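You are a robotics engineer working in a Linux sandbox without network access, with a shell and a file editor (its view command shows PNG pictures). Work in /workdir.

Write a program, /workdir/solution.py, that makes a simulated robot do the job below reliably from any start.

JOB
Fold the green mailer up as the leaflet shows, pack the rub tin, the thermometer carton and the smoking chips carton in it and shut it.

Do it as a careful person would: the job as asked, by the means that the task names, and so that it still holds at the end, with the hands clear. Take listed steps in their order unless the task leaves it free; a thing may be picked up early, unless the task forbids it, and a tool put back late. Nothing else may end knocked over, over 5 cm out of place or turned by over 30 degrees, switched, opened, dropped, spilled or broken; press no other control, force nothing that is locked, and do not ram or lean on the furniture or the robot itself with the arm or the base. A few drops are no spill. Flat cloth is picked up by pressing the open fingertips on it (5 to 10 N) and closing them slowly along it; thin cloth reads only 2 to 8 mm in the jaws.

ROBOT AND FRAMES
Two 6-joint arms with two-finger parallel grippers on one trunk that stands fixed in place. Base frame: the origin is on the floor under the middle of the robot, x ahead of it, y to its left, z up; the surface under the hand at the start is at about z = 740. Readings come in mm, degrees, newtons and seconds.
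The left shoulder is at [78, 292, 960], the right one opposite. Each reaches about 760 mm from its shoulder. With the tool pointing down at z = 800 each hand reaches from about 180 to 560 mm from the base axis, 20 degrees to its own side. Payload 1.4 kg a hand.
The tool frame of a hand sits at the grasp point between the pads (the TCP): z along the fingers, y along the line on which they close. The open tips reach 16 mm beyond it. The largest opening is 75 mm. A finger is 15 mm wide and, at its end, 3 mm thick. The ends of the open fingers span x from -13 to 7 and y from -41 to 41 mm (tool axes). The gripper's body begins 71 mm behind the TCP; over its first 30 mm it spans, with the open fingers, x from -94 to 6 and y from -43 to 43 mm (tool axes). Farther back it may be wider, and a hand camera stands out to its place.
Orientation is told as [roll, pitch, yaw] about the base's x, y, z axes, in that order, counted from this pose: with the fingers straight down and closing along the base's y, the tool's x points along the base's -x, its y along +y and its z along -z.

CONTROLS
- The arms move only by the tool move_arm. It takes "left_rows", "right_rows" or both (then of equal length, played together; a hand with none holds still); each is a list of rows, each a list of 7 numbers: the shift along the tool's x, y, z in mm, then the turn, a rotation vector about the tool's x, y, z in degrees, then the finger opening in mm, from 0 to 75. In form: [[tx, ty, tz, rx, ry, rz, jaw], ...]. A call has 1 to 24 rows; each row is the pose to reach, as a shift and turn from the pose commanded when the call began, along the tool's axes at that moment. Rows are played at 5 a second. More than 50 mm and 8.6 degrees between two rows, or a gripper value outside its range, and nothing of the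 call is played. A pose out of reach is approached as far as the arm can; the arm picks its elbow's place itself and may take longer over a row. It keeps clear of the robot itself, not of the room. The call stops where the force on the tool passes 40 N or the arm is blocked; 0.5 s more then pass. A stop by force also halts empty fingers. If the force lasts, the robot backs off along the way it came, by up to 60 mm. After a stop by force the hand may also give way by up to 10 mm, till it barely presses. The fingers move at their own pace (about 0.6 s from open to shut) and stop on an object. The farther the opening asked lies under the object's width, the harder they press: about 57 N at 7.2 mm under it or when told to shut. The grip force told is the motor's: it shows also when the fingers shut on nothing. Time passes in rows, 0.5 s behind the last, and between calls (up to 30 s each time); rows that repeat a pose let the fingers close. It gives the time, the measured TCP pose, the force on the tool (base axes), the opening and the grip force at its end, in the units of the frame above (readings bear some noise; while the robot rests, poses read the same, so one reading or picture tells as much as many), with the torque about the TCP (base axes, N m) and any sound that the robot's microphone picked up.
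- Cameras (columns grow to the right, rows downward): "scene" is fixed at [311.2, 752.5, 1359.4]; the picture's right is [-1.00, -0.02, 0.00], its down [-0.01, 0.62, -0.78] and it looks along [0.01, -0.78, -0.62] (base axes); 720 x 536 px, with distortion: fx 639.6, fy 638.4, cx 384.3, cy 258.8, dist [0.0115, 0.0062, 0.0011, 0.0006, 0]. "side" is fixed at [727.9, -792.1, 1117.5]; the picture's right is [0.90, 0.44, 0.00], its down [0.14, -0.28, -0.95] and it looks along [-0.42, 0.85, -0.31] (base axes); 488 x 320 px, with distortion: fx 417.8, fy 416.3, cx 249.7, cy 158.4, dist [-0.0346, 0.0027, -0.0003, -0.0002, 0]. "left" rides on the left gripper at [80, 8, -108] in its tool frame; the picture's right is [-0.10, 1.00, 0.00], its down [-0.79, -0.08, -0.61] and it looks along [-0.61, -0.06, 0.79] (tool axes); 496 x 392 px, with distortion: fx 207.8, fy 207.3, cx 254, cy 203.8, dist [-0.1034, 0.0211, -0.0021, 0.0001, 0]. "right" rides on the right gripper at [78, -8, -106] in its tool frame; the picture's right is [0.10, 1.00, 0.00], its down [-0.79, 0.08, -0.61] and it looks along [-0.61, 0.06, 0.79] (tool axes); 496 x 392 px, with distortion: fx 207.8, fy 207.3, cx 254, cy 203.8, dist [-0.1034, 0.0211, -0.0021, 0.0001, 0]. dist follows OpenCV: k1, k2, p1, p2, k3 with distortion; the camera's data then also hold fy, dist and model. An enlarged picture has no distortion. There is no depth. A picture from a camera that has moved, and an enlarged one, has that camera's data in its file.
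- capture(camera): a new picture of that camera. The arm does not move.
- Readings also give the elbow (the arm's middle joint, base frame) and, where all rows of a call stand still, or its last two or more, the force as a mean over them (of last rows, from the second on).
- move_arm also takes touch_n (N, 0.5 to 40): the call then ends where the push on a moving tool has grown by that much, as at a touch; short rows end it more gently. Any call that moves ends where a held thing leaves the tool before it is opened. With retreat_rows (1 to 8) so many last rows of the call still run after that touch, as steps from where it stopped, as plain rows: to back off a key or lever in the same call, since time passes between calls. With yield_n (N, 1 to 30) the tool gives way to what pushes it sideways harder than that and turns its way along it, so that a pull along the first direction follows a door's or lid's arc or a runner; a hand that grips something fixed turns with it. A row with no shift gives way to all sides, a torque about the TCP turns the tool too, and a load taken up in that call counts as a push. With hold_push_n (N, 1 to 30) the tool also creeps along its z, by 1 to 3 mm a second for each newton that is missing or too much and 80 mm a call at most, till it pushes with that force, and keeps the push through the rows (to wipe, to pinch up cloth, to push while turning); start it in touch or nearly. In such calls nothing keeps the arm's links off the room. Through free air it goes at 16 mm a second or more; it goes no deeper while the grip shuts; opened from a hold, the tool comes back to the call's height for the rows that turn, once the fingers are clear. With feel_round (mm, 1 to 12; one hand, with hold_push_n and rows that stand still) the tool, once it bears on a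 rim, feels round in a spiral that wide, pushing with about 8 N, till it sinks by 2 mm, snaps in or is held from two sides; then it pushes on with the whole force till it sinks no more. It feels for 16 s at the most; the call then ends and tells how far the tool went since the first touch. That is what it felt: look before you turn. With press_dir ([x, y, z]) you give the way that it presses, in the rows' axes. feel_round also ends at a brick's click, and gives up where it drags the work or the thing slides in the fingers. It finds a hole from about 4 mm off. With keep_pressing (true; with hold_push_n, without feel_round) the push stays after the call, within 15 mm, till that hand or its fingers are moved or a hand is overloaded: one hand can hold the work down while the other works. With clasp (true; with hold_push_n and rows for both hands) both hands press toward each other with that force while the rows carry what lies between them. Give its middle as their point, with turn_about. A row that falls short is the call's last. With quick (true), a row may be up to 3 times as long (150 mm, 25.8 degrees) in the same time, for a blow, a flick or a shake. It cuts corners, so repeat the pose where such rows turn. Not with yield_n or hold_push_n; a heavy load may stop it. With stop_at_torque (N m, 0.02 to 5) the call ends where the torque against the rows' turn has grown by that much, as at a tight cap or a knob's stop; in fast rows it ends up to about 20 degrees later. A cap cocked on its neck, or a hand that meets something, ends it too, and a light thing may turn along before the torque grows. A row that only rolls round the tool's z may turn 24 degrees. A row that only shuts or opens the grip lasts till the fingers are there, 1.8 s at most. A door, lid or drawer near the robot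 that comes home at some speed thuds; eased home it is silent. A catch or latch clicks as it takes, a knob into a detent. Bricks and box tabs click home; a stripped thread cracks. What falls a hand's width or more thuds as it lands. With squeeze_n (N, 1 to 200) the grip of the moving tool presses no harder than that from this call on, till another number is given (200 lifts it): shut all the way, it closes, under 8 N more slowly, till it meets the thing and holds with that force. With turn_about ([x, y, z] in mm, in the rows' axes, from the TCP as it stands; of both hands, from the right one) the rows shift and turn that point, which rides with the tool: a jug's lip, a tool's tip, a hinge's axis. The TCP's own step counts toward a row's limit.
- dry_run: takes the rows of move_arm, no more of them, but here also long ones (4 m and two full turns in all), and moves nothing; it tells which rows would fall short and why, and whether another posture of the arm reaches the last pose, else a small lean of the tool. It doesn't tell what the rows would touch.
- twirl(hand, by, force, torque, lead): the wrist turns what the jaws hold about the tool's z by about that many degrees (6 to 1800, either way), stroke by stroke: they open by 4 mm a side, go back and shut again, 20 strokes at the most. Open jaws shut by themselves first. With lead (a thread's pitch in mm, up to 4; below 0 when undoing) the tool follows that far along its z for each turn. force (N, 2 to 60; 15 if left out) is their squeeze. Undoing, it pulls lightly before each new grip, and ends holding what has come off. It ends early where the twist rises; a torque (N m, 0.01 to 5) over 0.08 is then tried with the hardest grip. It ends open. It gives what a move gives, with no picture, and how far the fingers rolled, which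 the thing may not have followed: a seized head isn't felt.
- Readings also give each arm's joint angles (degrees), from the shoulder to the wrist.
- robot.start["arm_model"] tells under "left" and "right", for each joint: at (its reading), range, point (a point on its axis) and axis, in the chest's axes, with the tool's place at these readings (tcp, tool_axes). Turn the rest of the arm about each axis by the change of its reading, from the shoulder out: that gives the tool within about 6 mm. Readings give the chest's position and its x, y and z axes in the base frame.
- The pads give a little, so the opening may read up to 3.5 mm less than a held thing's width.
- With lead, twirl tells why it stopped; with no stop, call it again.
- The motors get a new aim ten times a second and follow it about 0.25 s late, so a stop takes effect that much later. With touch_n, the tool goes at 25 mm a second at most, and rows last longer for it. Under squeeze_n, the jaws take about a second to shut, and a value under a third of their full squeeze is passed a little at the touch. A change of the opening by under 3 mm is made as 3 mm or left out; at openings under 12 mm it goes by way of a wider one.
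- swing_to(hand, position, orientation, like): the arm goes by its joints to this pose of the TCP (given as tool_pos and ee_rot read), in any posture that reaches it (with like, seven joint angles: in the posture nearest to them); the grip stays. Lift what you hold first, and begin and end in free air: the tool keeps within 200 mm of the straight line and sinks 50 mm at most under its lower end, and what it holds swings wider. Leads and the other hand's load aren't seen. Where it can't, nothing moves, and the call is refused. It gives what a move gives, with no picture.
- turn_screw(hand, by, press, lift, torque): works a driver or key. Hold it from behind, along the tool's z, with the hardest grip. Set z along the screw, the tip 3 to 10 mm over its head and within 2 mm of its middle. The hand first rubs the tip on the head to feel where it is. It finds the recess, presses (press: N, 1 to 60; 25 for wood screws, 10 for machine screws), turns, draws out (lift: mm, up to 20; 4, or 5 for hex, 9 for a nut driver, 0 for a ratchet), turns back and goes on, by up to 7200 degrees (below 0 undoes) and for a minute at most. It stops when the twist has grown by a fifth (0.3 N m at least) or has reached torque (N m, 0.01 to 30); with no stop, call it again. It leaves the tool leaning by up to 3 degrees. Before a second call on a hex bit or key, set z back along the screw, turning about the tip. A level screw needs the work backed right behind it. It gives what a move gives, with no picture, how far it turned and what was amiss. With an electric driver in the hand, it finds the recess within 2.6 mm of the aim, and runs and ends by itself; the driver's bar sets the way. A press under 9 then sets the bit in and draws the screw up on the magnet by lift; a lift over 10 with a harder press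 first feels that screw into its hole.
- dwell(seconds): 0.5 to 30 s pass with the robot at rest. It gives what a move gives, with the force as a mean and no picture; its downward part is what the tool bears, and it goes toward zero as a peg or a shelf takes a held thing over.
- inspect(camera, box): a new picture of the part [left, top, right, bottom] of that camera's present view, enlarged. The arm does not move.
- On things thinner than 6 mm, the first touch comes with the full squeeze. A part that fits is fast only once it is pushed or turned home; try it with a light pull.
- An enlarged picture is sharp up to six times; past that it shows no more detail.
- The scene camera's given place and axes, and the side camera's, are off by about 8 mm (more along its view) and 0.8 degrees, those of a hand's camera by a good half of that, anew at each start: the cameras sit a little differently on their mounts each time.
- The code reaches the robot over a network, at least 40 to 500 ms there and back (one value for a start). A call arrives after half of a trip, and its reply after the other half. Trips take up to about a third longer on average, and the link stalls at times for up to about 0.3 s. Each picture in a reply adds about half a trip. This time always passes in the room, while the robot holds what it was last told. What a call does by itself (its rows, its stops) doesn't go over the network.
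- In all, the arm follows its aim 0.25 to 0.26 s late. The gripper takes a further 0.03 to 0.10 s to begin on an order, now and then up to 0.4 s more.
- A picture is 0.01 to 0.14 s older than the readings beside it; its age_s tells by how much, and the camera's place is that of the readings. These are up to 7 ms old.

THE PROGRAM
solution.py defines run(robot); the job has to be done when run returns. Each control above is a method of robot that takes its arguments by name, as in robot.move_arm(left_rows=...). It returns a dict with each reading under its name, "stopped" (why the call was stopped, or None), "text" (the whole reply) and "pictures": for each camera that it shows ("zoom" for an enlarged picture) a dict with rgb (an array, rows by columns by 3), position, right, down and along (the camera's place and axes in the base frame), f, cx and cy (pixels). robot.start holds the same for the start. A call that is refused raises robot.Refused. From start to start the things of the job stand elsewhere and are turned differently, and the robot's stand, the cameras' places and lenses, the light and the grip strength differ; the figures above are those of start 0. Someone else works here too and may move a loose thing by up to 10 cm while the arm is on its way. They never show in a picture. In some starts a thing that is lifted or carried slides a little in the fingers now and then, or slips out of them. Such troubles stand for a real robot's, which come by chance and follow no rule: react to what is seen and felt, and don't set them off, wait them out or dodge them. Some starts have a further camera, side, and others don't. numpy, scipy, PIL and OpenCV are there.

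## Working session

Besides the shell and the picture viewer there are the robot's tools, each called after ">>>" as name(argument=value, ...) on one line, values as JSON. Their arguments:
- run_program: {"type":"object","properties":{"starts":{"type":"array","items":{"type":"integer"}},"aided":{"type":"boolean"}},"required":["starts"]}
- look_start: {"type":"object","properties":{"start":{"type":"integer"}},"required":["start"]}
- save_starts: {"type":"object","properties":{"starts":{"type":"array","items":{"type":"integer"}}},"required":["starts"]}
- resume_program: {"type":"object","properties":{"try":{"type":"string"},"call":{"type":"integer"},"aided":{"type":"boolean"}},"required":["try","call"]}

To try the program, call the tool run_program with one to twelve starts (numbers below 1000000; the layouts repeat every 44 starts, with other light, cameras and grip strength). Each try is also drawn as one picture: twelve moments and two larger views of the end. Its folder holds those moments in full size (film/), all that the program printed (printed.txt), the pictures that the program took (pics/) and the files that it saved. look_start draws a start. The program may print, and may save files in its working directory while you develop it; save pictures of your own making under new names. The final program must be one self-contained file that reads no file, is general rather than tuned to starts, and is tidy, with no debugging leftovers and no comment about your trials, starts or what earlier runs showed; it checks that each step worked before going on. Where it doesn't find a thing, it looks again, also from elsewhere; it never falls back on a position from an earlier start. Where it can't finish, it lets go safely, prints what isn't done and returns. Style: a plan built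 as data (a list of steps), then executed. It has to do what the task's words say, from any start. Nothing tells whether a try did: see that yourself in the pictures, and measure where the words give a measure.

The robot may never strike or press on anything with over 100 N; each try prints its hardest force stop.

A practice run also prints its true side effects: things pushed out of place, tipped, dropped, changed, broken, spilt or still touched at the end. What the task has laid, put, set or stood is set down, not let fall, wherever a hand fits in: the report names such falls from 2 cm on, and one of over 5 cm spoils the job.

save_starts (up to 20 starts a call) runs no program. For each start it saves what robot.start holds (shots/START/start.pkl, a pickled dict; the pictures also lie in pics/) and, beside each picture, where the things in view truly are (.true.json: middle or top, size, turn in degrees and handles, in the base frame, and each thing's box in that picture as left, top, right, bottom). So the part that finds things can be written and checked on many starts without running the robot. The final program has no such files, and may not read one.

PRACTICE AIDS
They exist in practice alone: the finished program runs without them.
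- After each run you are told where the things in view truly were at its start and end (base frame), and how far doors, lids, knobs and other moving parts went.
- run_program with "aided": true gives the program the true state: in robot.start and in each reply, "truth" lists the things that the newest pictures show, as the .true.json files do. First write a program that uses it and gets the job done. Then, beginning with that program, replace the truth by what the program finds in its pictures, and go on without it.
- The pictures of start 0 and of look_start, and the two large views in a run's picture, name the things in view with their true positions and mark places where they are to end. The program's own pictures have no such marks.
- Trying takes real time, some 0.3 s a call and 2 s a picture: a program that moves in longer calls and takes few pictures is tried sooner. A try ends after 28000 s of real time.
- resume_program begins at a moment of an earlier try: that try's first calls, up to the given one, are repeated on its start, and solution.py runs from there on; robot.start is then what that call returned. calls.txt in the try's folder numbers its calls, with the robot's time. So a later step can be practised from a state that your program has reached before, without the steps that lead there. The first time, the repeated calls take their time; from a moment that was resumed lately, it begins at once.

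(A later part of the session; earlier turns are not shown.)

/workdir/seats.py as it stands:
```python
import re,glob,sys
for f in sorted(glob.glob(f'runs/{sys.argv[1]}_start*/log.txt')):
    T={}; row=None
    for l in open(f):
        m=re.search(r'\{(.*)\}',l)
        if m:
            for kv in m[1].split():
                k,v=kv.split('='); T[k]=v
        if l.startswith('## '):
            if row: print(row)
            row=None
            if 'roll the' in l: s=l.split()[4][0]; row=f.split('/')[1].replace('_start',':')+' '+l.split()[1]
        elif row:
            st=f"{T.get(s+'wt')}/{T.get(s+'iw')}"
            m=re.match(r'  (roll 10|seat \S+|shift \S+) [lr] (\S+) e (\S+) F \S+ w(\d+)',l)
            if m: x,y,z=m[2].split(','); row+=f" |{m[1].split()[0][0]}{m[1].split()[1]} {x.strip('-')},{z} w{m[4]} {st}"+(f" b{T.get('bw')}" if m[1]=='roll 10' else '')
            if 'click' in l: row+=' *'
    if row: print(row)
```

>>> run_program(starts=[8,15,21,27,29,30,31,32], aided=true)

```text
start 8: the program ran to its end; ended at 1704 s after 839 calls; force stops 0; side effects: none; picture: runs/073_start8/film.png
truly, at the start (base frame, mm): green mailer middle [340.0, 16.0, 741.0], turned -67.0 degrees; rub tin middle [262.0, 367.0, 748.0], turned 133.0 degrees; green mailer inside top [344.0, 18.0, 743.0], turned -67.0 degrees; thermometer carton middle [501.0, -294.0, 748.0], turned 119.0 degrees; smoking chips carton middle [465.0, 289.0, 748.0], turned -63.0 degrees; green mailer right front ear middle [306.0, -121.0, 741.0], turned to -0.0 degrees (shut 90.0, open 0.0); green mailer left inner wall middle [259.0, 205.0, 741.0], turned to -0.0 degrees (shut 90.0, open 0.0); green mailer right outer wall middle [391.0, -102.0, 741.0],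 turned to -0.0 degrees (shut 90.0, open 0.0); green mailer left wall top middle [274.0, 170.0, 741.0], turned to -0.0 degrees (shut 90.0, open 0.0); green mailer front wall middle [261.0, -18.0, 741.0], turned to 0.0 degrees (shut 90.0, open 0.0); green mailer right wall top middle [407.0, -138.0, 741.0], turned to -0.0 degrees (shut 90.0, open 0.0); green mailer left outer wall middle [289.0, 135.0, 741.0], turned to -0.0 degrees (shut 90.0, open 0.0); green mailer left back ear middle [374.0, 154.0, 741.0], turned to 0.0 degrees (shut 90.0, open 0.0); green mailer right inner wall middle [422.0, -173.0, 741.0], turned to -0.0 degrees (shut 90.0, open 0.0); green mailer right back ear middle [463.0, -53.0, 741.0], turned to 0.0 degrees (shut 90.0, open 0.0); green mailer left lid wing middle [455.0, 183.0, 741.0], turned to 0.0 degrees (shut 90.0, open 0.0)
truly, at the end (base frame, mm): green mailer right wall top middle [429.0, -98.0, 812.0], turned to 91.9 degrees (shut 90.0, open 0.0); green mailer left wall top middle [432.0, 83.0, 812.0], turned to 92.0 degrees (shut 90.0, open 0.0); green mailer right outer wall middle [429.0, -101.0, 777.0], turned to 89.6 degrees (shut 90.0, open 0.0); green mailer right lid wing middle [431.0, -87.0, 784.0], turned to 95.4 degrees (shut 90.0, open 0.0); green mailer left outer wall middle [432.0, 86.0, 777.0], turned to 89.6 degrees (shut 90.0, open 0.0); green mailer left lid wing middle [434.0, 72.0, 784.0], turned to 95.3 degrees (shut 90.0, open 0.0); green mailer left inner wall middle [432.0, 79.0, 778.0], turned to 87.4 degrees (shut 90.0, open 0.0); green mailer lid middle [431.0, -8.0, 810.0], turned to 91.5 degrees (shut 90.0, open 0.0); green mailer front wall middle [379.0, -7.0, 777.0], turned to 89.3 degrees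 (shut 90.0, open 0.0); green mailer back wall middle [481.0, -8.0, 777.0], turned to 91.1 degrees (shut 90.0, open 0.0)
truly, parts that move: green mailer right front ear turns from 90 (shut) to 0 (open) degrees: -0 at the start, -72.7 to 161.1 on the way, 89.5 at the end; green mailer left inner wall turns from 90 (shut) to 0 (open) degrees: -0 at the start, -0 to 101.9 on the way, 87.4 at the end; green mailer right outer wall turns from 90 (shut) to 0 (open) degrees: -0 at the start, -0.2 to 90.4 on the way, 89.6 at the end; green mailer left wall top turns from 90 (shut) to 0 (open) degrees: -0 at the start, -0.3 to 99.2 on the way, 92 at the end; green mailer front wall turns from 90 (shut) to 0 (open) degrees: 0 at the start, 0 to 161.5 on the way, 89.3 at the end; green mailer right wall top turns from 90 (shut) to 0 (open) degrees: -0 at the start, -0.1 to 98.3 on the way, 91.9 at the end; green mailer left outer wall turns from 90 (shut) to 0 (open) degrees: -0 at the start, -2.9 to 90.3 on the way, 89.6 at the end; green mailer left back ear turns from 90 (shut) to 0 (open) degrees: 0 at the start, -60.2 to 168.2 on the way, 89.5 at the end

start 15: the program ran to its end; ended at 1305 s after 753 calls; force stops 0; side effects: none; picture: runs/073_start15/film.png
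truly, at the start (base frame, mm): green mailer middle [332.0, -63.0, 741.0], turned -109.0 degrees; rub tin middle [568.0, 188.0, 748.0], turned 33.0 degrees; green mailer inside top [336.0, -64.0, 743.0], turned -109.0 degrees; thermometer carton middle [498.0, -313.0, 748.0], turned 33.0 degrees; smoking chips carton middle [538.0, 327.0, 748.0], turned 76.0 degrees; green mailer right back ear middle [377.0, -197.0, 741.0], turned to 0.0 degrees (shut 90.0, open 0.0); green mailer left front ear middle [287.0, 71.0, 741.0], turned to -0.0 degrees (shut 90.0, open 0.0); green mailer right outer wall middle [291.0, -185.0, 741.0], turned to -0.0 degrees (shut 90.0, open 0.0); green mailer left wall top middle [386.0, 96.0, 741.0], turned to -0.0 degrees (shut 90.0, open 0.0); green mailer right wall top middle [279.0, -222.0, 741.0], turned to -0.0 degrees (shut 90.0, open 0.0); green mailer left inner wall middle [398.0, 132.0, 741.0], turned to -0.0 degrees (shut 90.0, open 0.0); green mailer left outer wall middle [373.0, 60.0, 741.0], turned to -0.0 degrees (shut 90.0, open 0.0); green mailer right inner wall middle [267.0, -258.0, 741.0], turned to -0.0 degrees (shut 90.0, open 0.0); green mailer right lid wing middle [460.0, -220.0, 741.0], turned to 0.0 degrees (shut 90.0, open 0.0); green mailer back wall middle [415.0, -90.0, 741.0], turned to -0.0 degrees (shut 90.0, open 0.0); green mailer right front ear middle [215.0, -142.0, 741.0], turned to -0.0 degrees (shut 90.0, open 0.0)
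truly, at the end (base frame, mm): green mailer right wall top middle [441.0, -92.0, 812.0], turned to 92.9 degrees (shut 90.0, open 0.0); green mailer left wall top middle [439.0, 88.0, 812.0], turned to 92.2 degrees (shut 90.0, open 0.0); green mailer right outer wall middle [442.0, -95.0, 777.0], turned to 89.6 degrees (shut 90.0, open 0.0); green mailer right lid wing middle [444.0, -81.0, 784.0], turned to 95.1 degrees (shut 90.0, open 0.0); green mailer left outer wall middle [439.0, 92.0, 777.0], turned to 89.6 degrees (shut 90.0, open 0.0); green mailer left lid wing middle [442.0, 78.0, 784.0], turned to 95.3 degrees (shut 90.0, open 0.0); green mailer left inner wall middle [440.0, 85.0, 778.0], turned to 87.2 degrees (shut 90.0, open 0.0); green mailer lid middle [441.0, -2.0, 810.0], turned to 91.5 degrees (shut 90.0, open 0.0); green mailer front wall middle [389.0, -2.0, 777.0], turned to 89.3 degrees (shut 90.0, open 0.0); green mailer back wall middle [491.0, -1.0, 777.0], turned to 91.1 degrees (shut 90.0, open 0.0)
truly, parts that move: green mailer right back ear turns from 90 (shut) to 0 (open) degrees: 0 at the start, -46.1 to 172 on the way, 89.5 at the end; green mailer left front ear turns from 90 (shut) to 0 (open) degrees: -0 at the start, -44.3 to 161.3 on the way, 89.5 at the end; green mailer right outer wall turns from 90 (shut) to 0 (open) degrees: -0 at the start, -0.1 to 90.4 on the way, 89.6 at the end; green mailer left wall top turns from 90 (shut) to 0 (open) degrees: -0 at the start, -0.3 to 99 on the way, 92.2 at the end; green mailer right wall top turns from 90 (shut) to 0 (open) degrees: -0 at the start, -0.1 to 98.9 on the way, 92.9 at the end; green mailer left inner wall turns from 90 (shut) to 0 (open) degrees: -0 at the start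, -0 to 109.9 on the way, 87.2 at the end; green mailer left outer wall turns from 90 (shut) to 0 (open) degrees: -0 at the start, -2 to 90.4 on the way, 89.6 at the end; green mailer right inner wall turns from 90 (shut) to 0 (open) degrees: -0 at the start, -0 to 110.4 on the way, 86.6 at the end

start 21: the program ran to its end; ended at 1530 s after 796 calls; force stops 0; side effects: none; picture: runs/073_start21/film.png
truly, at the start (base frame, mm): green mailer middle [467.0, 43.0, 741.0], turned -144.0 degrees; rub tin middle [479.0, 256.0, 748.0], turned -142.0 degrees; green mailer inside top [469.0, 40.0, 743.0], turned -144.0 degrees; thermometer carton middle [528.0, -385.0, 748.0], turned -49.0 degrees; smoking chips carton middle [547.0, 363.0, 748.0], turned 16.0 degrees; green mailer front wall middle [415.0, 113.0, 741.0], turned to 0.0 degrees (shut 90.0, open 0.0); green mailer right front ear middle [325.0, 46.0, 741.0], turned to -0.0 degrees (shut 90.0, open 0.0); green mailer right inner wall middle [301.0, -78.0, 741.0], turned to -0.0 degrees (shut 90.0, open 0.0); green mailer left front ear middle [507.0, 179.0, 741.0], turned to -0.0 degrees (shut 90.0, open 0.0); green mailer right wall top middle [332.0, -56.0, 741.0], turned to -0.0 degrees (shut 90.0, open 0.0); green mailer right outer wall middle [363.0, -33.0, 741.0], turned to -0.0 degrees (shut 90.0, open 0.0); green mailer right back ear middle [427.0, -92.0, 741.0], turned to 0.0 degrees (shut 90.0, open 0.0); green mailer left outer wall middle [571.0, 120.0, 741.0], turned to -0.0 degrees (shut 90.0, open 0.0); green mailer left wall top middle [602.0, 143.0, 741.0], turned to -0.0 degrees (shut 90.0, open 0.0); green mailer back wall middle [518.0, -27.0, 741.0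], turned to -0.0 degrees (shut 90.0, open 0.0); green mailer right lid wing middle [481.0, -159.0, 741.0], turned to 0.0 degrees (shut 90.0, open 0.0)
truly, at the end (base frame, mm): green mailer left wall top middle [442.0, 89.0, 812.0], turned to 91.7 degrees (shut 90.0, open 0.0); green mailer right wall top middle [443.0, -91.0, 812.0], turned to 92.9 degrees (shut 90.0, open 0.0); green mailer left outer wall middle [442.0, 92.0, 777.0], turned to 89.6 degrees (shut 90.0, open 0.0); green mailer left lid wing middle [444.0, 78.0, 784.0], turned to 95.4 degrees (shut 90.0, open 0.0); green mailer right outer wall middle [443.0, -95.0, 777.0], turned to 89.6 degrees (shut 90.0, open 0.0); green mailer left inner wall middle [442.0, 85.0, 778.0], turned to 87.7 degrees (shut 90.0, open 0.0); green mailer right lid wing middle [445.0, -81.0, 784.0], turned to 95.5 degrees (shut 90.0, open 0.0); green mailer right inner wall middle [443.0, -88.0, 778.0], turned to 86.5 degrees (shut 90.0, open 0.0); green mailer lid middle [442.0, -1.0, 810.0], turned to 91.5 degrees (shut 90.0, open 0.0); green mailer front wall middle [390.0, -1.0, 777.0], turned to 89.3 degrees (shut 90.0, open 0.0); green mailer back wall middle [493.0, -1.0, 777.0], turned to 91.1 degrees (shut 90.0, open 0.0)
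truly, parts that move: green mailer front wall turns from 90 (shut) to 0 (open) degrees: 0 at the start, -0.4 to 163.1 on the way, 89.3 at the end; green mailer right front ear turns from 90 (shut) to 0 (open) degrees: -0 at the start, -78.8 to 164 on the way, 89.5 at the end; green mailer right inner wall turns from 90 (shut) to 0 (open) degrees: -0 at the start, -0.3 to 109.9 on the way, 86.5 at the end; green mailer left front ear turns from 90 (shut) to 0 (open) degrees: -0 at the start, -78.8 to 164.9 on the way, 89.5 at the end; green mailer right wall top turns from 90 (shut) to 0 (open) degrees: -0 at the start, -0.2 to 98.8 on the way, 92.9 at the end; green mailer right outer wall turns from 90 (shut) to 0 (open) degrees: -0 at the start, -0.3 to 90.4 on the way, 89.6 at the end; green mailer right back ear turns from 90 (shut) to 0 (open) degrees: 0 at the start, -46.8 to 172 on the way, 89.5 at the end; green mailer left outer wall turns from 90 (shut) to 0 (open) degrees: -0 at the start, -2.5 to 90.4 on the way, 89.6 at the end

start 27: the program ran to its end; ended at 1278 s after 788 calls; force stops 0; side effects: none; picture: runs/073_start27/film.png
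truly, at the start (base frame, mm): green mailer middle [400.0, 2.0, 741.0], turned -159.0 degrees; rub tin middle [242.0, 212.0, 748.0], turned 71.0 degrees; green mailer inside top [401.0, -2.0, 743.0], turned -159.0 degrees; thermometer carton middle [260.0, -434.0, 748.0], turned 19.0 degrees; smoking chips carton middle [393.0, 253.0, 748.0], turned -48.0 degrees; green mailer right lid wing middle [361.0, -197.0, 741.0], turned to 0.0 degrees (shut 90.0, open 0.0); green mailer right back ear middle [325.0, -118.0, 741.0], turned to 0.0 degrees (shut 90.0, open 0.0); green mailer lid middle [462.0, -159.0, 741.0], turned to -0.0 degrees (shut 90.0, open 0.0); green mailer back wall middle [431.0, -79.0, 741.0], turned to -0.0 degrees (shut 90.0, open 0.0); green mailer right outer wall middle [280.0, -44.0, 741.0], turned to -0.0 degrees (shut 90.0, open 0.0); green mailer tuck flap middle [491.0, -235.0, 741.0], turned to -0.0 degrees (shut 90.0, open 0.0); green mailer right wall top middle [243.0, -58.0, 741.0], turned to -0.0 degrees (shut 90.0, open 0.0); green mailer right inner wall middle [208.0, -72.0, 741.0], turned to -0.0 degrees (shut 90.0, open 0.0); green mailer right front ear middle [264.0, 41.0, 741.0], turned to -0.0 degrees (shut 90.0, open 0.0); green mailer front wall middle [369.0, 83.0, 741.0], turned to 0.0 degrees (shut 90.0, open 0.0); green mailer left lid wing middle [562.0, -120.0, 741.0], turned to 0.0 degrees (shut 90.0, open 0.0)
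truly, at the end (base frame, mm): green mailer right wall top middle [434.0, -97.0, 812.0], turned to 92.6 degrees (shut 90.0, open 0.0); green mailer left wall top middle [438.0, 84.0, 812.0], turned to 91.9 degrees (shut 90.0, open 0.0); green mailer right outer wall middle [434.0, -100.0, 777.0], turned to 89.6 degrees (shut 90.0, open 0.0); green mailer right lid wing middle [436.0, -86.0, 784.0], turned to 95.4 degrees (shut 90.0, open 0.0); green mailer right inner wall middle [434.0, -93.0, 778.0], turned to 86.8 degrees (shut 90.0, open 0.0); green mailer left outer wall middle [438.0, 87.0, 777.0], turned to 89.6 degrees (shut 90.0, open 0.0); green mailer left lid wing middle [440.0, 73.0, 784.0], turned to 94.4 degrees (shut 90.0, open 0.0); green mailer left inner wall middle [438.0, 80.0, 778.0], turned to 87.6 degrees (shut 90.0, open 0.0); green mailer lid middle [436.0, -6.0, 810.0], turned to 91.5 degrees (shut 90.0, open 0.0); green mailer front wall middle [384.0, -5.0, 777.0], turned to 89.3 degrees (shut 90.0, open 0.0); green mailer back wall middle [487.0, -8.0, 777.0], turned to 91.1 degrees (shut 90.0, open 0.0); control knob middle [445.0, 538.0, 756.0], turned -65.0 degrees; control knob middle [528.0, 538.0, 756.0], turned -130.0 degrees
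truly, parts that move: green mailer right lid wing turns from 90 (shut) to 0 (open) degrees: 0 at the start, -24.9 to 167.7 on the way, 95.4 at the end; green mailer right back ear turns from 90 (shut) to 0 (open) degrees: 0 at the start, -59.6 to 172 on the way, 89.5 at the end; green mailer lid turns from 90 (shut) to 0 (open) degrees: -0 at the start, -2.4 to 91.5 on the way, 91.5 at the end; green mailer back wall turns from 90 (shut) to 0 (open) degrees: -0 at the start, -0 to 157.6 on the way, 91.1 at the end; green mailer right outer wall turns from 90 (shut) to 0 (open) degrees: -0 at the start, -3.3 to 90.4 on the way, 89.6 at the end; green mailer tuck flap turns from 90 (shut) to 0 (open) degrees: -0 at the start, -5.5 to 115 on the way, 88.1 at the end; green mailer right wall top turns from 90 (shut) to 0 (open) degrees: -0 at the start, -0.1 to 99 on the way, 92.6 at the end; green mailer right inner wall turns from 90 (shut) to 0 (open) degrees: -0 at the start, -0 to 110.3 on the way, 86.8 at the end

start 29: the program ran to its end; ended at 1564 s after 863 calls; force stops 0; side effects: none; picture: runs/073_start29/film.png
truly, at the start (base frame, mm): green mailer middle [479.0, -1.0, 741.0], turned -139.0 degrees; rub tin middle [391.0, 256.0, 748.0], turned 47.0 degrees; green mailer inside top [482.0, -4.0, 743.0], turned -139.0 degrees; thermometer carton middle [437.0, -363.0, 748.0], turned -20.0 degrees; smoking chips carton middle [571.0, 257.0, 748.0], turned 162.0 degrees; green mailer right inner wall middle [324.0, -136.0, 741.0], turned to -0.0 degrees (shut 90.0, open 0.0); green mailer right wall top middle [353.0, -111.0, 741.0], turned to -0.0 degrees (shut 90.0, open 0.0); green mailer right outer wall middle [382.0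, -86.0, 741.0], turned to -0.0 degrees (shut 90.0, open 0.0); green mailer right front ear middle [338.0, -10.0, 741.0], turned to -0.0 degrees (shut 90.0, open 0.0); green mailer front wall middle [422.0, 65.0, 741.0], turned to 0.0 degrees (shut 90.0, open 0.0); green mailer right back ear middle [450.0, -139.0, 741.0], turned to 0.0 degrees (shut 90.0, open 0.0); green mailer left front ear middle [508.0, 138.0, 741.0], turned to -0.0 degrees (shut 90.0, open 0.0); green mailer right lid wing middle [510.0, -201.0, 741.0], turned to 0.0 degrees (shut 90.0, open 0.0); green mailer back wall middle [536.0, -66.0, 741.0], turned to -0.0 degrees (shut 90.0, open 0.0); green mailer left outer wall middle [576.0, 84.0, 741.0], turned to -0.0 degrees (shut 90.0, open 0.0); green mailer lid middle [592.0, -131.0, 741.0], turned to -0.0 degrees (shut 90.0, open 0.0)
truly, at the end (base frame, mm): green mailer right wall top middle [438.0, -91.0, 812.0], turned to 91.8 degrees (shut 90.0, open 0.0); green mailer left wall top middle [457.0, 89.0, 812.0], turned to 91.8 degrees (shut 90.0, open 0.0); green mailer right outer wall middle [438.0, -94.0, 777.0], turned to 89.6 degrees (shut 90.0, open 0.0); green mailer right lid wing middle [441.0, -80.0, 784.0], turned to 95.8 degrees (shut 90.0, open 0.0); green mailer right inner wall middle [438.0, -87.0, 778.0], turned to 87.7 degrees (shut 90.0, open 0.0); green mailer left outer wall middle [457.0, 92.0, 777.0], turned to 89.6 degrees (shut 90.0, open 0.0); green mailer left lid wing middle [458.0, 79.0, 784.0], turned to 94.1 degrees (shut 90.0, open 0.0); green mailer left inner wall middle [456.0, 85.0, 778.0], turned to 87.6 degrees (shut 90.0, open 0.0); green mailer lid middle [448.0, -1.0, 810.0], turned to 91.5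 degrees (shut 90.0, open 0.0); green mailer front wall middle [396.0, 5.0, 777.0], turned to 89.3 degrees (shut 90.0, open 0.0)
truly, parts that move: green mailer right inner wall turns from 90 (shut) to 0 (open) degrees: -0 at the start, -0.3 to 110.4 on the way, 87.7 at the end; green mailer right wall top turns from 90 (shut) to 0 (open) degrees: -0 at the start, -0.5 to 98.6 on the way, 91.8 at the end; green mailer right outer wall turns from 90 (shut) to 0 (open) degrees: -0 at the start, -2.7 to 90.4 on the way, 89.6 at the end; green mailer right front ear turns from 90 (shut) to 0 (open) degrees: -0 at the start, -78.8 to 165.7 on the way, 89.5 at the end; green mailer front wall turns from 90 (shut) to 0 (open) degrees: 0 at the start, -0.1 to 163.2 on the way, 89.3 at the end; green mailer right back ear turns from 90 (shut) to 0 (open) degrees: 0 at the start, -58.9 to 172 on the way, 89.5 at the end; green mailer left front ear turns from 90 (shut) to 0 (open) degrees: -0 at the start, -78.8 to 165.4 on the way, 89.5 at the end; green mailer right lid wing turns from 90 (shut) to 0 (open) degrees: 0 at the start, -25.6 to 167.7 on the way, 95.8 at the end

start 30: the program ran to its end; ended at 1449 s after 842 calls; force stops 0; side effects: none; picture: runs/073_start30/film.png
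truly, at the start (base frame, mm): green mailer middle [414.0, 30.0, 741.0], turned -35.0 degrees; rub tin middle [310.0, 347.0, 748.0], turned -94.0 degrees; green mailer inside top [417.0, 33.0, 743.0], turned -35.0 degrees; thermometer carton middle [369.0, -343.0, 748.0], turned -15.0 degrees; smoking chips carton middle [432.0, 364.0, 748.0], turned 115.0 degrees; green mailer left front ear middle [273.0, 24.0, 741.0], turned to -0.0 degrees (shut 90.0, open 0.0); green mailer left back ear middle [370.0, 165.0, 741.0], turned to 0.0 degrees (shut 90.0, open 0.0); green mailer front wall middle [365.0, -41.0, 741.0], turned to 0.0 degrees (shut 90.0, open 0.0); green mailer left lid wing middle [423.0, 233.0, 741.0], turned to 0.0 degrees (shut 90.0, open 0.0); green mailer left wall top middle [276.0, 126.0, 741.0], turned to -0.0 degrees (shut 90.0, open 0.0); green mailer left inner wall middle [245.0, 147.0, 741.0], turned to -0.0 degrees (shut 90.0, open 0.0); green mailer left outer wall middle [308.0, 104.0, 741.0], turned to -0.0 degrees (shut 90.0, open 0.0); green mailer back wall middle [464.0, 102.0, 741.0], turned to -0.0 degrees (shut 90.0, open 0.0); green mailer right front ear middle [458.0, -104.0, 741.0], turned to -0.0 degrees (shut 90.0, open 0.0); green mailer lid middle [513.0, 172.0, 741.0], turned to -0.0 degrees (shut 90.0, open 0.0); green mailer tuck flap middle [559.0, 239.0, 741.0], turned to -0.0 degrees (shut 90.0, open 0.0)
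truly, at the end (base frame, mm): green mailer right wall top middle [426.0, -93.0, 812.0], turned to 92.1 degrees (shut 90.0, open 0.0); green mailer left wall top middle [422.0, 88.0, 812.0], turned to 92.7 degrees (shut 90.0, open 0.0); green mailer right outer wall middle [426.0, -96.0, 777.0], turned to 89.6 degrees (shut 90.0, open 0.0); green mailer right lid wing middle [428.0, -82.0, 784.0], turned to 94.5 degrees (shut 90.0, open 0.0); green mailer right inner wall middle [426.0, -89.0, 778.0], turned to 87.3 degrees (shut 90.0, open 0.0); green mailer left outer wall middle [422.0, 91.0, 777.0], turned to 89.6 degrees (shut 90.0, open 0.0); green mailer left lid wing middle [425.0, 78.0, 784.0], turned to 94.6 degrees (shut 90.0, open 0.0); green mailer left inner wall middle [422.0, 84.0, 778.0], turned to 86.8 degrees (shut 90.0, open 0.0); green mailer lid middle [424.0, -2.0, 810.0], turned to 91.5 degrees (shut 90.0, open 0.0); green mailer front wall middle [372.0, -4.0, 777.0], turned to 89.3 degrees (shut 90.0, open 0.0); green mailer tuck flap middle [375.0, -4.0, 776.0], turned to 88.1 degrees (shut 90.0, open 0.0); green mailer back wall middle [475.0, -1.0, 777.0], turned to 91.1 degrees (shut 90.0, open 0.0)
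truly, parts that move: green mailer left front ear turns from 90 (shut) to 0 (open) degrees: -0 at the start, -43.8 to 162 on the way, 89.5 at the end; green mailer left back ear turns from 90 (shut) to 0 (open) degrees: 0 at the start, -38.8 to 168.8 on the way, 89.5 at the end; green mailer front wall turns from 90 (shut) to 0 (open) degrees: 0 at the start, -0.6 to 153.2 on the way, 89.3 at the end; green mailer left lid wing turns from 90 (shut) to 0 (open) degrees: 0 at the start, -25.2 to 168.2 on the way, 94.6 at the end; green mailer left wall top turns from 90 (shut) to 0 (open) degrees: -0 at the start, -0.3 to 99.4 on the way, 92.7 at the end; green mailer left inner wall turns from 90 (shut) to 0 (open) degrees: -0 at the start, -0 to 111.1 on the way, 86.8 at the end; green mailer left outer wall turns from 90 (shut) to 0 (open) degrees: -0 at the start, -1.2 to 90.4 on the way, 89.6 at the end; green mailer back wall turns from 90 (shut) to 0 (open) degrees: -0 at the start, -0.1 to 159.6 on the way, 91.1 at the end

start 31: the program ran to its end; ended at 1344 s after 834 calls; force stops 0; side effects: none; picture: runs/073_start31/film.png
truly, at the start (base frame, mm): green mailer middle [276.0, -13.0, 741.0], turned -113.0 degrees; rub tin middle [302.0, 360.0, 748.0], turned 153.0 degrees; green mailer inside top [279.0, -14.0, 743.0], turned -113.0 degrees; thermometer carton middle [375.0, -365.0, 748.0], turned 55.0 degrees; smoking chips carton middle [459.0, 306.0, 748.0], turned 128.0 degrees; green mailer left wall top middle [342.0, 141.0, 741.0], turned to -0.0 degrees (shut 90.0, open 0.0); green mailer left outer wall middle [327.0, 106.0, 741.0], turned to -0.0 degrees (shut 90.0, open 0.0); green mailer left front ear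 middle [242.0, 125.0, 741.0], turned to -0.0 degrees (shut 90.0, open 0.0); green mailer left inner wall middle [358.0, 176.0, 741.0], turned to -0.0 degrees (shut 90.0, open 0.0); green mailer right outer wall middle [224.0, -131.0, 741.0], turned to -0.0 degrees (shut 90.0, open 0.0); green mailer back wall middle [356.0, -47.0, 741.0], turned to -0.0 degrees (shut 90.0, open 0.0); green mailer right back ear middle [309.0, -150.0, 741.0], turned to 0.0 degrees (shut 90.0, open 0.0); green mailer front wall middle [196.0, 22.0, 741.0], turned to 0.0 degrees (shut 90.0, open 0.0); green mailer right front ear middle [152.0, -82.0, 741.0], turned to -0.0 degrees (shut 90.0, open 0.0); green mailer right wall top middle [209.0, -167.0, 741.0], turned to -0.0 degrees (shut 90.0, open 0.0); green mailer left back ear middle [399.0, 57.0, 741.0], turned to 0.0 degrees (shut 90.0, open 0.0)
truly, at the end (base frame, mm): green mailer right wall top middle [438.0, -93.0, 812.0], turned to 92.8 degrees (shut 90.0, open 0.0); green mailer left wall top middle [432.0, 87.0, 812.0], turned to 92.4 degrees (shut 90.0, open 0.0); green mailer right outer wall middle [438.0, -97.0, 777.0], turned to 89.6 degrees (shut 90.0, open 0.0); green mailer right lid wing middle [440.0, -83.0, 784.0], turned to 95.1 degrees (shut 90.0, open 0.0); green mailer right inner wall middle [438.0, -90.0, 778.0], turned to 86.6 degrees (shut 90.0, open 0.0); green mailer left outer wall middle [432.0, 90.0, 777.0], turned to 89.6 degrees (shut 90.0, open 0.0); green mailer left lid wing middle [435.0, 76.0, 784.0], turned to 95.7 degrees (shut 90.0, open 0.0); green mailer left inner wall middle [432.0, 83.0, 778.0], turned to 87.0 degrees (shut 90.0, open 0.0); green mailer lid middle [435.0, -3.0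, 810.0], turned to 91.5 degrees (shut 90.0, open 0.0); green mailer front wall middle [383.0, -5.0, 777.0], turned to 89.3 degrees (shut 90.0, open 0.0)
truly, parts that move: green mailer left wall top turns from 90 (shut) to 0 (open) degrees: -0 at the start, -0.3 to 98.9 on the way, 92.4 at the end; green mailer left outer wall turns from 90 (shut) to 0 (open) degrees: -0 at the start, -2 to 90.4 on the way, 89.6 at the end; green mailer left front ear turns from 90 (shut) to 0 (open) degrees: -0 at the start, -47.2 to 159.5 on the way, 89.5 at the end; green mailer left inner wall turns from 90 (shut) to 0 (open) degrees: -0 at the start, -0 to 109.5 on the way, 87 at the end; green mailer right outer wall turns from 90 (shut) to 0 (open) degrees: -0 at the start, -3.6 to 90.4 on the way, 89.6 at the end; green mailer back wall turns from 90 (shut) to 0 (open) degrees: -0 at the start, -0 to 157.6 on the way, 91.1 at the end; green mailer right back ear turns from 90 (shut) to 0 (open) degrees: 0 at the start, -60.5 to 169.3 on the way, 89.5 at the end; green mailer front wall turns from 90 (shut) to 0 (open) degrees: 0 at the start, 0 to 154 on the way, 89.3 at the end

start 32: the program ran to its end; ended at 1459 s after 765 calls; force stops 0; side effects: none; picture: runs/073_start32/film.png
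truly, at the start (base frame, mm): green mailer middle [485.0, -22.0, 741.0], turned -145.0 degrees; rub tin middle [300.0, 120.0, 748.0], turned 48.0 degrees; green mailer inside top [487.0, -25.0, 743.0], turned -145.0 degrees; thermometer carton middle [559.0, -474.0, 748.0], turned 129.0 degrees; smoking chips carton middle [484.0, 209.0, 748.0], turned 44.0 degrees; green mailer right inner wall middle [317.0, -141.0, 741.0], turned to -0.0 degrees (shut 90.0, open 0.0); green mailer right wall top middle [348.0, -119.0, 741.0], turned to -0.0 degrees (shut 90.0, open 0.0); green mailer right back ear middle [442.0, -157.0, 741.0], turned to 0.0 degrees (shut 90.0, open 0.0); green mailer right outer wall middle [379.0, -96.0, 741.0], turned to -0.0 degrees (shut 90.0, open 0.0); green mailer right front ear middle [343.0, -17.0, 741.0], turned to -0.0 degrees (shut 90.0, open 0.0); green mailer front wall middle [435.0, 49.0, 741.0], turned to 0.0 degrees (shut 90.0, open 0.0); green mailer right lid wing middle [496.0, -224.0, 741.0], turned to 0.0 degrees (shut 90.0, open 0.0); green mailer left front ear middle [527.0, 113.0, 741.0], turned to -0.0 degrees (shut 90.0, open 0.0); green mailer back wall middle [535.0, -93.0, 741.0], turned to -0.0 degrees (shut 90.0, open 0.0); green mailer lid middle [584.0, -162.0, 741.0], turned to -0.0 degrees (shut 90.0, open 0.0); green mailer left outer wall middle [590.0, 53.0, 741.0], turned to -0.0 degrees (shut 90.0, open 0.0)
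truly, at the end (base frame, mm): green mailer right wall top middle [431.0, -91.0, 812.0], turned to 91.7 degrees (shut 90.0, open 0.0); green mailer left wall top middle [425.0, 90.0, 812.0], turned to 91.4 degrees (shut 90.0, open 0.0); green mailer right outer wall middle [431.0, -94.0, 777.0], turned to 89.6 degrees (shut 90.0, open 0.0); green mailer right lid wing middle [433.0, -80.0, 784.0], turned to 95.4 degrees (shut 90.0, open 0.0); green mailer right inner wall middle [431.0, -87.0, 778.0], turned to 87.8 degrees (shut 90.0, open 0.0); green mailer left outer wall middle [425.0, 93.0, 777.0], turned to 89.6 degrees (shut 90.0, open 0.0); green mailer left lid wing middle [428.0, 79.0, 784.0], turned to 94.2 degrees (shut 90.0, open 0.0); green mailer left inner wall middle [425.0, 86.0, 778.0], turned to 88.0 degrees (shut 90.0, open 0.0); green mailer lid middle [428.0, -1.0, 810.0], turned to 91.5 degrees (shut 90.0, open 0.0); green mailer front wall middle [376.0, -2.0, 777.0], turned to 89.3 degrees (shut 90.0, open 0.0); green mailer tuck flap middle [379.0, -2.0, 776.0], turned to 88.1 degrees (shut 90.0, open 0.0); control knob middle [495.0, 488.0, 756.0], turned -65.0 degrees; control knob middle [578.0, 488.0, 756.0], turned -130.0 degrees
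truly, parts that move: green mailer right inner wall turns from 90 (shut) to 0 (open) degrees: -0 at the start, -0.1 to 109.1 on the way, 87.8 at the end; green mailer right wall top turns from 90 (shut) to 0 (open) degrees: -0 at the start, -0.1 to 98.8 on the way, 91.7 at the end; green mailer right back ear turns from 90 (shut) to 0 (open) degrees: 0 at the start, -64.1 to 172 on the way, 89.5 at the end; green mailer right outer wall turns from 90 (shut) to 0 (open) degrees: -0 at the start, -5.8 to 90.4 on the way, 89.6 at the end; green mailer right front ear turns from 90 (shut) to 0 (open) degrees: -0 at the start, -32.5 to 163.7 on the way, 89.5 at the end; green mailer front wall turns from 90 (shut) to 0 (open) degrees: 0 at the start, -0.1 to 150 on the way, 89.3 at the end; green mailer right lid wing turns from 90 (shut) to 0 (open) degrees: 0 at the start, -25.7 to 166.3 on the way, 95.4 at the end; green mailer left front ear turns from 90 (shut) to 0 (open) degrees: -0 at the start, -32.6 to 159.6 on the way, 89.5 at the end
```

```bash
cd /workdir; for d in runs/073_*; do echo "== $d"; grep "TROUBLE\|STOP\|FAILED\|CRASH\|^## [0-9]*r\|thud" $d/log.txt | grep -v "left the tool" | cut -c1-170; grep -o "the=[0-9,-]*\|smo=[0-9,-]*\|rub=[0-9,-]*" $d/log.txt | tac | awk -F= '!s[$1]++' | tr '\n' ' '; echo; done; python3 seats.py 073 | cut -c1-150
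```

```text
== runs/073_start15
rub=443,-1,783,-89,0 smo=441,-6,767,-88,0 the=445,6,751,91,0 
== runs/073_start21
  STOP right hand out of reach, approached as far as the arm can: row 6 (row 6: the arm would meet the robot's body; short by 5.0 mm and 1.0 degrees)
rub=442,1,783,90,0 smo=437,-1,767,-91,0 the=443,-3,751,91,0 
== runs/073_start27
  STOP right hand out of reach, approached as far as the arm can: row 5 (row 5: the arm would meet the robot's body; short by 3.0 mm and 0.0 degrees)
smo=439,-9,767,89,0 rub=440,-7,783,90,0 the=444,-1,751,91,0 
== runs/073_start29
  TROUBLE the lid does not stay shut {}
## 25r shut the lid t=1499.6 {}
rub=444,2,783,-93,0 smo=442,1,767,86,0 the=448,0,751,91,0 
== runs/073_start30
  TROUBLE the right side did not lock {x=439 y=0}
## 15r roll the right side over t=835.6 {}
rub=426,-3,783,91,0 smo=428,-1,767,-90,0 the=438,4,751,91,0 
== runs/073_start31
## 19r pack the smoking chips carton t=981.9 {}
rub=435,3,783,90,0 smo=436,2,767,91,0 the=442,5,751,92,0 
== runs/073_start32
rub=429,2,783,-88,0 smo=426,-1,767,-89,0 the=433,2,751,-87,0 
== runs/073_start8
  TROUBLE the right side did not lock {x=429 y=1 yaw=-90 bw=89 l=2}
## 15r roll the right side over t=897.1 {}
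  TROUBLE the lid does not stay shut {}
## 25r shut the lid t=1632.2 {}
rub=429,-7,783,89,0 smo=431,-1,767,-90,0 the=435,-1,751,-89,0 
073:15 15 |r10 75,26 w17 73/98 b91 |ss14 85,76 w9 70/110 |sp17 84,72 w15 70/108 |ss22 85,75 w9 78/103 * |sp21 84,69 w15 95/85
073:15 16 |r10 80,22 w13 69/110 b91 * |ss14 84,77 w9 82/99 |sp17 83,73 w15 93/87
073:21 15 |r10 81,26 w14 69/106 b91 |ss14 88,77 w10 69/110 * |sp17 87,72 w14 94/86
073:21 16 |r10 79,23 w12 69/110 b91 * |ss14 85,76 w9 82/99 |sp17 83,72 w15 92/88
073:27 15 * |r10 85,19 w13 80/101 b91 |ss14 89,77 w9 83/98 |sp17 87,74 w15 93/87
073:27 16 |r10 79,22 w12 69/110 b91 * |ss14 85,75 w10 82/99 |sp17 83,70 w15 92/87
073:29 15 |r10 80,26 w14 69/107 b91 |ss14 87,78 w9 69/110 |sp17 85,75 w15 70/108 |ss22 87,78 w9 75/105 * |sp21 86,72 w15 92/87
073:29 16 |r10 75,22 w14 69/108 b91 |ss14 83,77 w9 69/111 |sp17 82,72 w15 70/109 |ss22 84,77 w9 70/109 * |sp21 82,69 w15 93/87
073:30 15 |r10 79,27 w14 69/107 b91 |ss14 86,76 w9 69/111 |sp17 85,73 w15 69/109 |ss22 86,76 w9 69/111 |sp21 85,72 w15 69/108
073:30 15r |r10 85,14 w17 69/108 b91 |r10 87,13 w14 76/104 b91 * |ss14 90,75 w9 81/100 |sp17 88,70 w15 92/87
073:30 16 |r10 78,23 w14 69/107 b88 |ss14 85,78 w9 69/111 |sp17 84,77 w15 69/109 |ss22 85,78 w9 69/109 * |sp21 85,73 w15 93/86
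073:31 15 |r10 78,25 w14 69/107 b91 |ss14 84,77 w9 69/110 |sp17 83,73 w15 69/109 |ss22 85,76 w9 75/105 * |sp21 82,70 w15 94/86
073:31 16 |r10 80,24 w14 69/108 b91 |ss14 86,77 w9 71/110 * |sp17 86,73 w15 93/87
073:32 15 |r10 76,27 w16 72/100 b91 * |ss14 84,74 w9 81/100 |sp17 83,70 w15 93/86
073:32 16 |r10 81,24 w12 69/109 b91 * |ss14 85,75 w9 80/100 |sp17 85,72 w15 92/88
073:8 15 |r10 75,28 w20 82/85 b91 |ss14 87,78 w9 69/111 |sp17 85,76 w15 69/109 |ss22 86,77 w9 69/111 |sp21 86,75 w15 69/108
073:8 15r |r10 86,17 w18 69/108 b89 |r10 88,17 w13 69/111 b89 * |ss14 89,76 w9 80/100 |sp17 87,73 w15 92/87
073:8 16 * |r10 80,19 w13 80/100 b89 |ss14 84,76 w9 83/97 |sp17 83,74 w15 92/87
```

```bash
cd /workdir && for s in 29 8; do awk '/^## 25 /,0' runs/073_start$s/log.txt | cut -c1-175; done; awk '/^## 19 /,/^## 20 /' runs/073_start31/log.txt | cut -c1-175; awk '/^## 25 /,0' runs/073_start21/log.txt | cut -c1-175
```

```text
## 25 shut the lid t=1399.9 {}
  look lrss 1897/32 e -11,6,1 d 2,2,1 1,0,0 -1,1,-2 0,1,-2 l=-1 tf=54 llw=99!94 rlw=99 {}
  push r 1,-4,158 e 1,-2,0 F 2,-3,4 w60 {bw=91 l=13 tf=102}
  wedge 16 r 2,36,149 e 2,-9,-6 F 2,-3,3 w43 {tf=115}
  look lss 1103/5 e -10,4,1 d 0,0,0 -1,1,-1 0,0,-1 l=14 tf=115 {}
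  turn 33 r 0,2,132 e 0,-5,-11 F -2,2,3 w43 {l=40}
  turn 55 r 3,-22,106 e 3,-6,-16 F 0,1,3 w42 {l=68 tf=106}
  look lss 1023/9 e -9,3,1 d 0,0,1 -1,0,0 0,0,0 l=69 tf=114!106 {}
  second l -52,-18,94 e -4,-5,-8 F 0,0,2 w0 {l=79 tf=100}
  let go l -53,-19,92 e -5,-6,-9 F 0,0,2 w0 {rub=444,2,783,-93,0}
  pressed l -52,-22,74 e -4,-4,-2 F 0,-1,2 w0 {l=92 tf=88}
  look lrss 1461/14 e -10,5,0 d 0,0,1 1,-1,1 -1,1,-2 -1,1,0 l=85!92 tf=95!88 {}
  TROUBLE the lid does not stay shut {}
## 25r shut the lid t=1499.6 {}
  look lrss 2320/104 e -10,6,1 d 1,2,1 1,-1,1 -1,1,-2 -1,1,-1 l=86!92 tf=95!88 llw=99!94 rlw=99 {}
  second l -53,-25,75 e -5,-7,-6 F 0,-1,4 w0 {}
  pressed l -55,-30,72 e -7,-12,-4 F 0,-1,4 w0 {}
  look lrss 1436/35 e -4,5,-2 d 0,0,1 0,-1,2 -1,1,-2 0,2,-1 l=91 tf=85 {}
## 26 take the hands away t=1554.8 {}
END 1563.5 {x=441 yaw=-93 riw=88 rwt=92 row=90 rfe=90 fw=89 rbe=90 lfe=90 rlw=96 bw=91 low=90 l=92 lwt=92 liw=88 tf=88 lbe=90 llw=94}
## 25 shut the lid t=1520.0 {}
  look lrss 1727/103 e 0,1,0 d 1,1,0 2,-1,0 -1,0,-1 -2,-1,-1 l=1 tf=55!52 llw=104!96 rlw=98 {}
  push r 1,-10,154 e 1,-4,-1 F 1,-2,3 w60 {bw=91 l=15 tf=100}
  wedge 20 r 1,33,148 e 1,-8,-4 F 2,-4,3 w42 {tf=113}
  look lss 1040/13 e 1,2,0 d 1,0,-1 -3,0,-1 -1,0,0 l=18 tf=112 {}
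  turn 33 r 0,2,129 e 0,-7,-11 F -1,2,3 w42 {l=42}
  turn 55 r 3,-20,103 e 3,-7,-16 F -1,1,3 w40 {x=424 y=-7 l=69 tf=110 rub=426,-7,783,89,0}
  look lss 1205/10 e 1,0,0 d 1,1,0 0,0,-1 -1,-1,-1 l=70 tf=112 {}
  second l -52,-20,91 e -4,-7,-10 F 0,0,2 w0 {x=427 l=81 tf=98 rub=429,-7,783,89,0}
  let go l -53,-20,91 e -5,-6,-10 F 0,0,2 w0 {}
  pressed l -54,-22,75 e -6,-4,-1 F 0,0,2 w0 {l=92 tf=88}
  look lrss 1402/25 e 0,1,1 d 0,0,0 1,0,0 -2,0,-1 -1,0,0 l=85!92 tf=95!88 {}
  TROUBLE the lid does not stay shut {}
## 25r shut the lid t=1632.2 {}
  look lrss 2247/195 e -1,2,1 d 0,2,0 2,0,0 -2,0,0 -2,0,-1 l=86!92 tf=95!88 llw=104!95 rlw=99 {}
  second l -54,-25,76 e -6,-7,-5 F 0,1,4 w0 {}
  pressed l -58,-30,75 e -10,-12,-2 F 0,1,4 w0 {}
  look lrss 1346/75 e 2,3,-1 d 0,1,0 2,-1,1 -3,0,0 -1,0,0 l=86!92 tf=95!88 {}
## 26 take the hands away t=1693.3 {}
END 1703.3 {x=428 y=-7 yaw=-90 rfe=90 liw=87 row=90 lwt=92 fw=89 rwt=92 low=90 lbe=90 riw=88 rbe=90 llw=95 lfe=90 bw=91 l=92 tf=88 rlw=95}
## 19 pack the smoking chips carton t=916.6 {}
  look lrss 1375/76 e -4,-3,-1 d -1,0,1 1,0,1 1,-2,8 -1,0,-1 l=1 {}
  look lrss 1042/4 e -4,-2,0 d 0,1,0 0,-1,0 1,-4,5 -1,0,-2 l=0 fw=89 {y=4 yaw=-90 the=439,5,751,91,0}
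  look lrss 1380/48 e -5,-2,-1 d 1,0,1 0,-1,1 -1,-2,6 -1,2,0 l=-1 fw=91 {y=2 yaw=-52 the=437,9,751,128,0}
  near smo 2.6 1,-4,0 {}
  gripped l -321,244,5 e 0,3,2 F 0,1,0 w53 {}
  STOP stopped in row 5 (left hand): the held thing left the tool; the commanded pose is now the measured one
  TROUBLE stopped in row 5 (left hand): the held thing left the tool; the commanded pose is now the measured one {}
## 19r pack the smoking chips carton t=981.9 {}
  look lrss 1328/40 e -6,-3,-1 d 1,1,1 -1,-1,1 -1,-3,5 -2,1,0 l=-0 {}
  near smo None None {}
  near smo None None {}
  things smo 0,1,-1 {}
  near smo 2.6 2,-2,-1 {}
  gripped l -322,247,8 e 0,-1,2 F -1,-1,0 w53 {}
  held 2,0,-1 10 {smo=431,408,783,-179,1}
  detour 320,260 320,260 0 1
  look lr 504/77 e -3,-1,-2 d 0,0,1 0,0,0 l=-0 {smo=326,90,843,128,6}
  held 3,0,-1 10 {smo=419,-3,837,127,6}
  down l -6,1,30 e -1,-1,4 F 1,0,4 w53 {smo=429,4,768,127,6}
  near smo 3.6 0,-4,-2 {x=430 y=0 bw=89 smo=429,3,767,127,0}
## 20 pack the rub tin t=1041.9 {}
## 25 shut the lid t=1428.1 {}
  look lrss 1661/72 e -8,2,0 d 1,1,0 1,1,0 -1,0,0 -1,0,-2 l=-2 tf=54 llw=102!96 rlw=98 {}
  push r 4,-4,157 e 4,-2,-1 F 3,-5,2 w60 {bw=91 l=12 tf=102}
  wedge 20 r 3,37,149 e 3,-8,-3 F 2,-3,3 w42 {tf=115}
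  look lss 965/7 e -9,2,0 d 1,0,0 -1,0,0 -1,0,-2 l=12 tf=116 {}
  turn 33 r 3,3,130 e 3,-6,-11 F -2,1,4 w42 {l=41}
  turn 55 r 5,-21,101 e 5,-8,-18 F 0,1,3 w40 {l=70 tf=106}
  look lss 842/7 e -9,2,0 d 1,0,0 0,0,0 -2,0,-1 l=71 tf=115!105 {}
  second l -51,-19,94 e -3,-5,-5 F -1,-1,3 w1 {l=77 tf=101}
  STOP right hand out of reach, approached as far as the arm can: row 6 (row 6: the arm would meet the robot's body; short by 5.0 mm and 1.0 degrees)
  let go l -52,-18,94 e -4,-4,-6 F -1,-1,3 w0 {x=442 y=-1 yaw=-90 rub=442,1,783,90,0}
  settle right 25.0 0.8
  pressed l -51,-22,73 e -3,-4,-3 F 0,0,3 w0 {l=92 tf=88}
  look lrss 1216/20 e -9,2,1 d 0,0,0 0,0,0 0,0,0 -2,0,-1 l=88 tf=90 {}
## 26 take the hands away t=1521.6 {}
END 1530.3 {x=442 yaw=-90 fw=89 rfe=90 riw=86 lfe=90 rwt=93 row=90 rbe=90 low=90 lwt=92 bw=91 rlw=96 l=92 tf=88 liw=88 lbe=90 llw=95}
```

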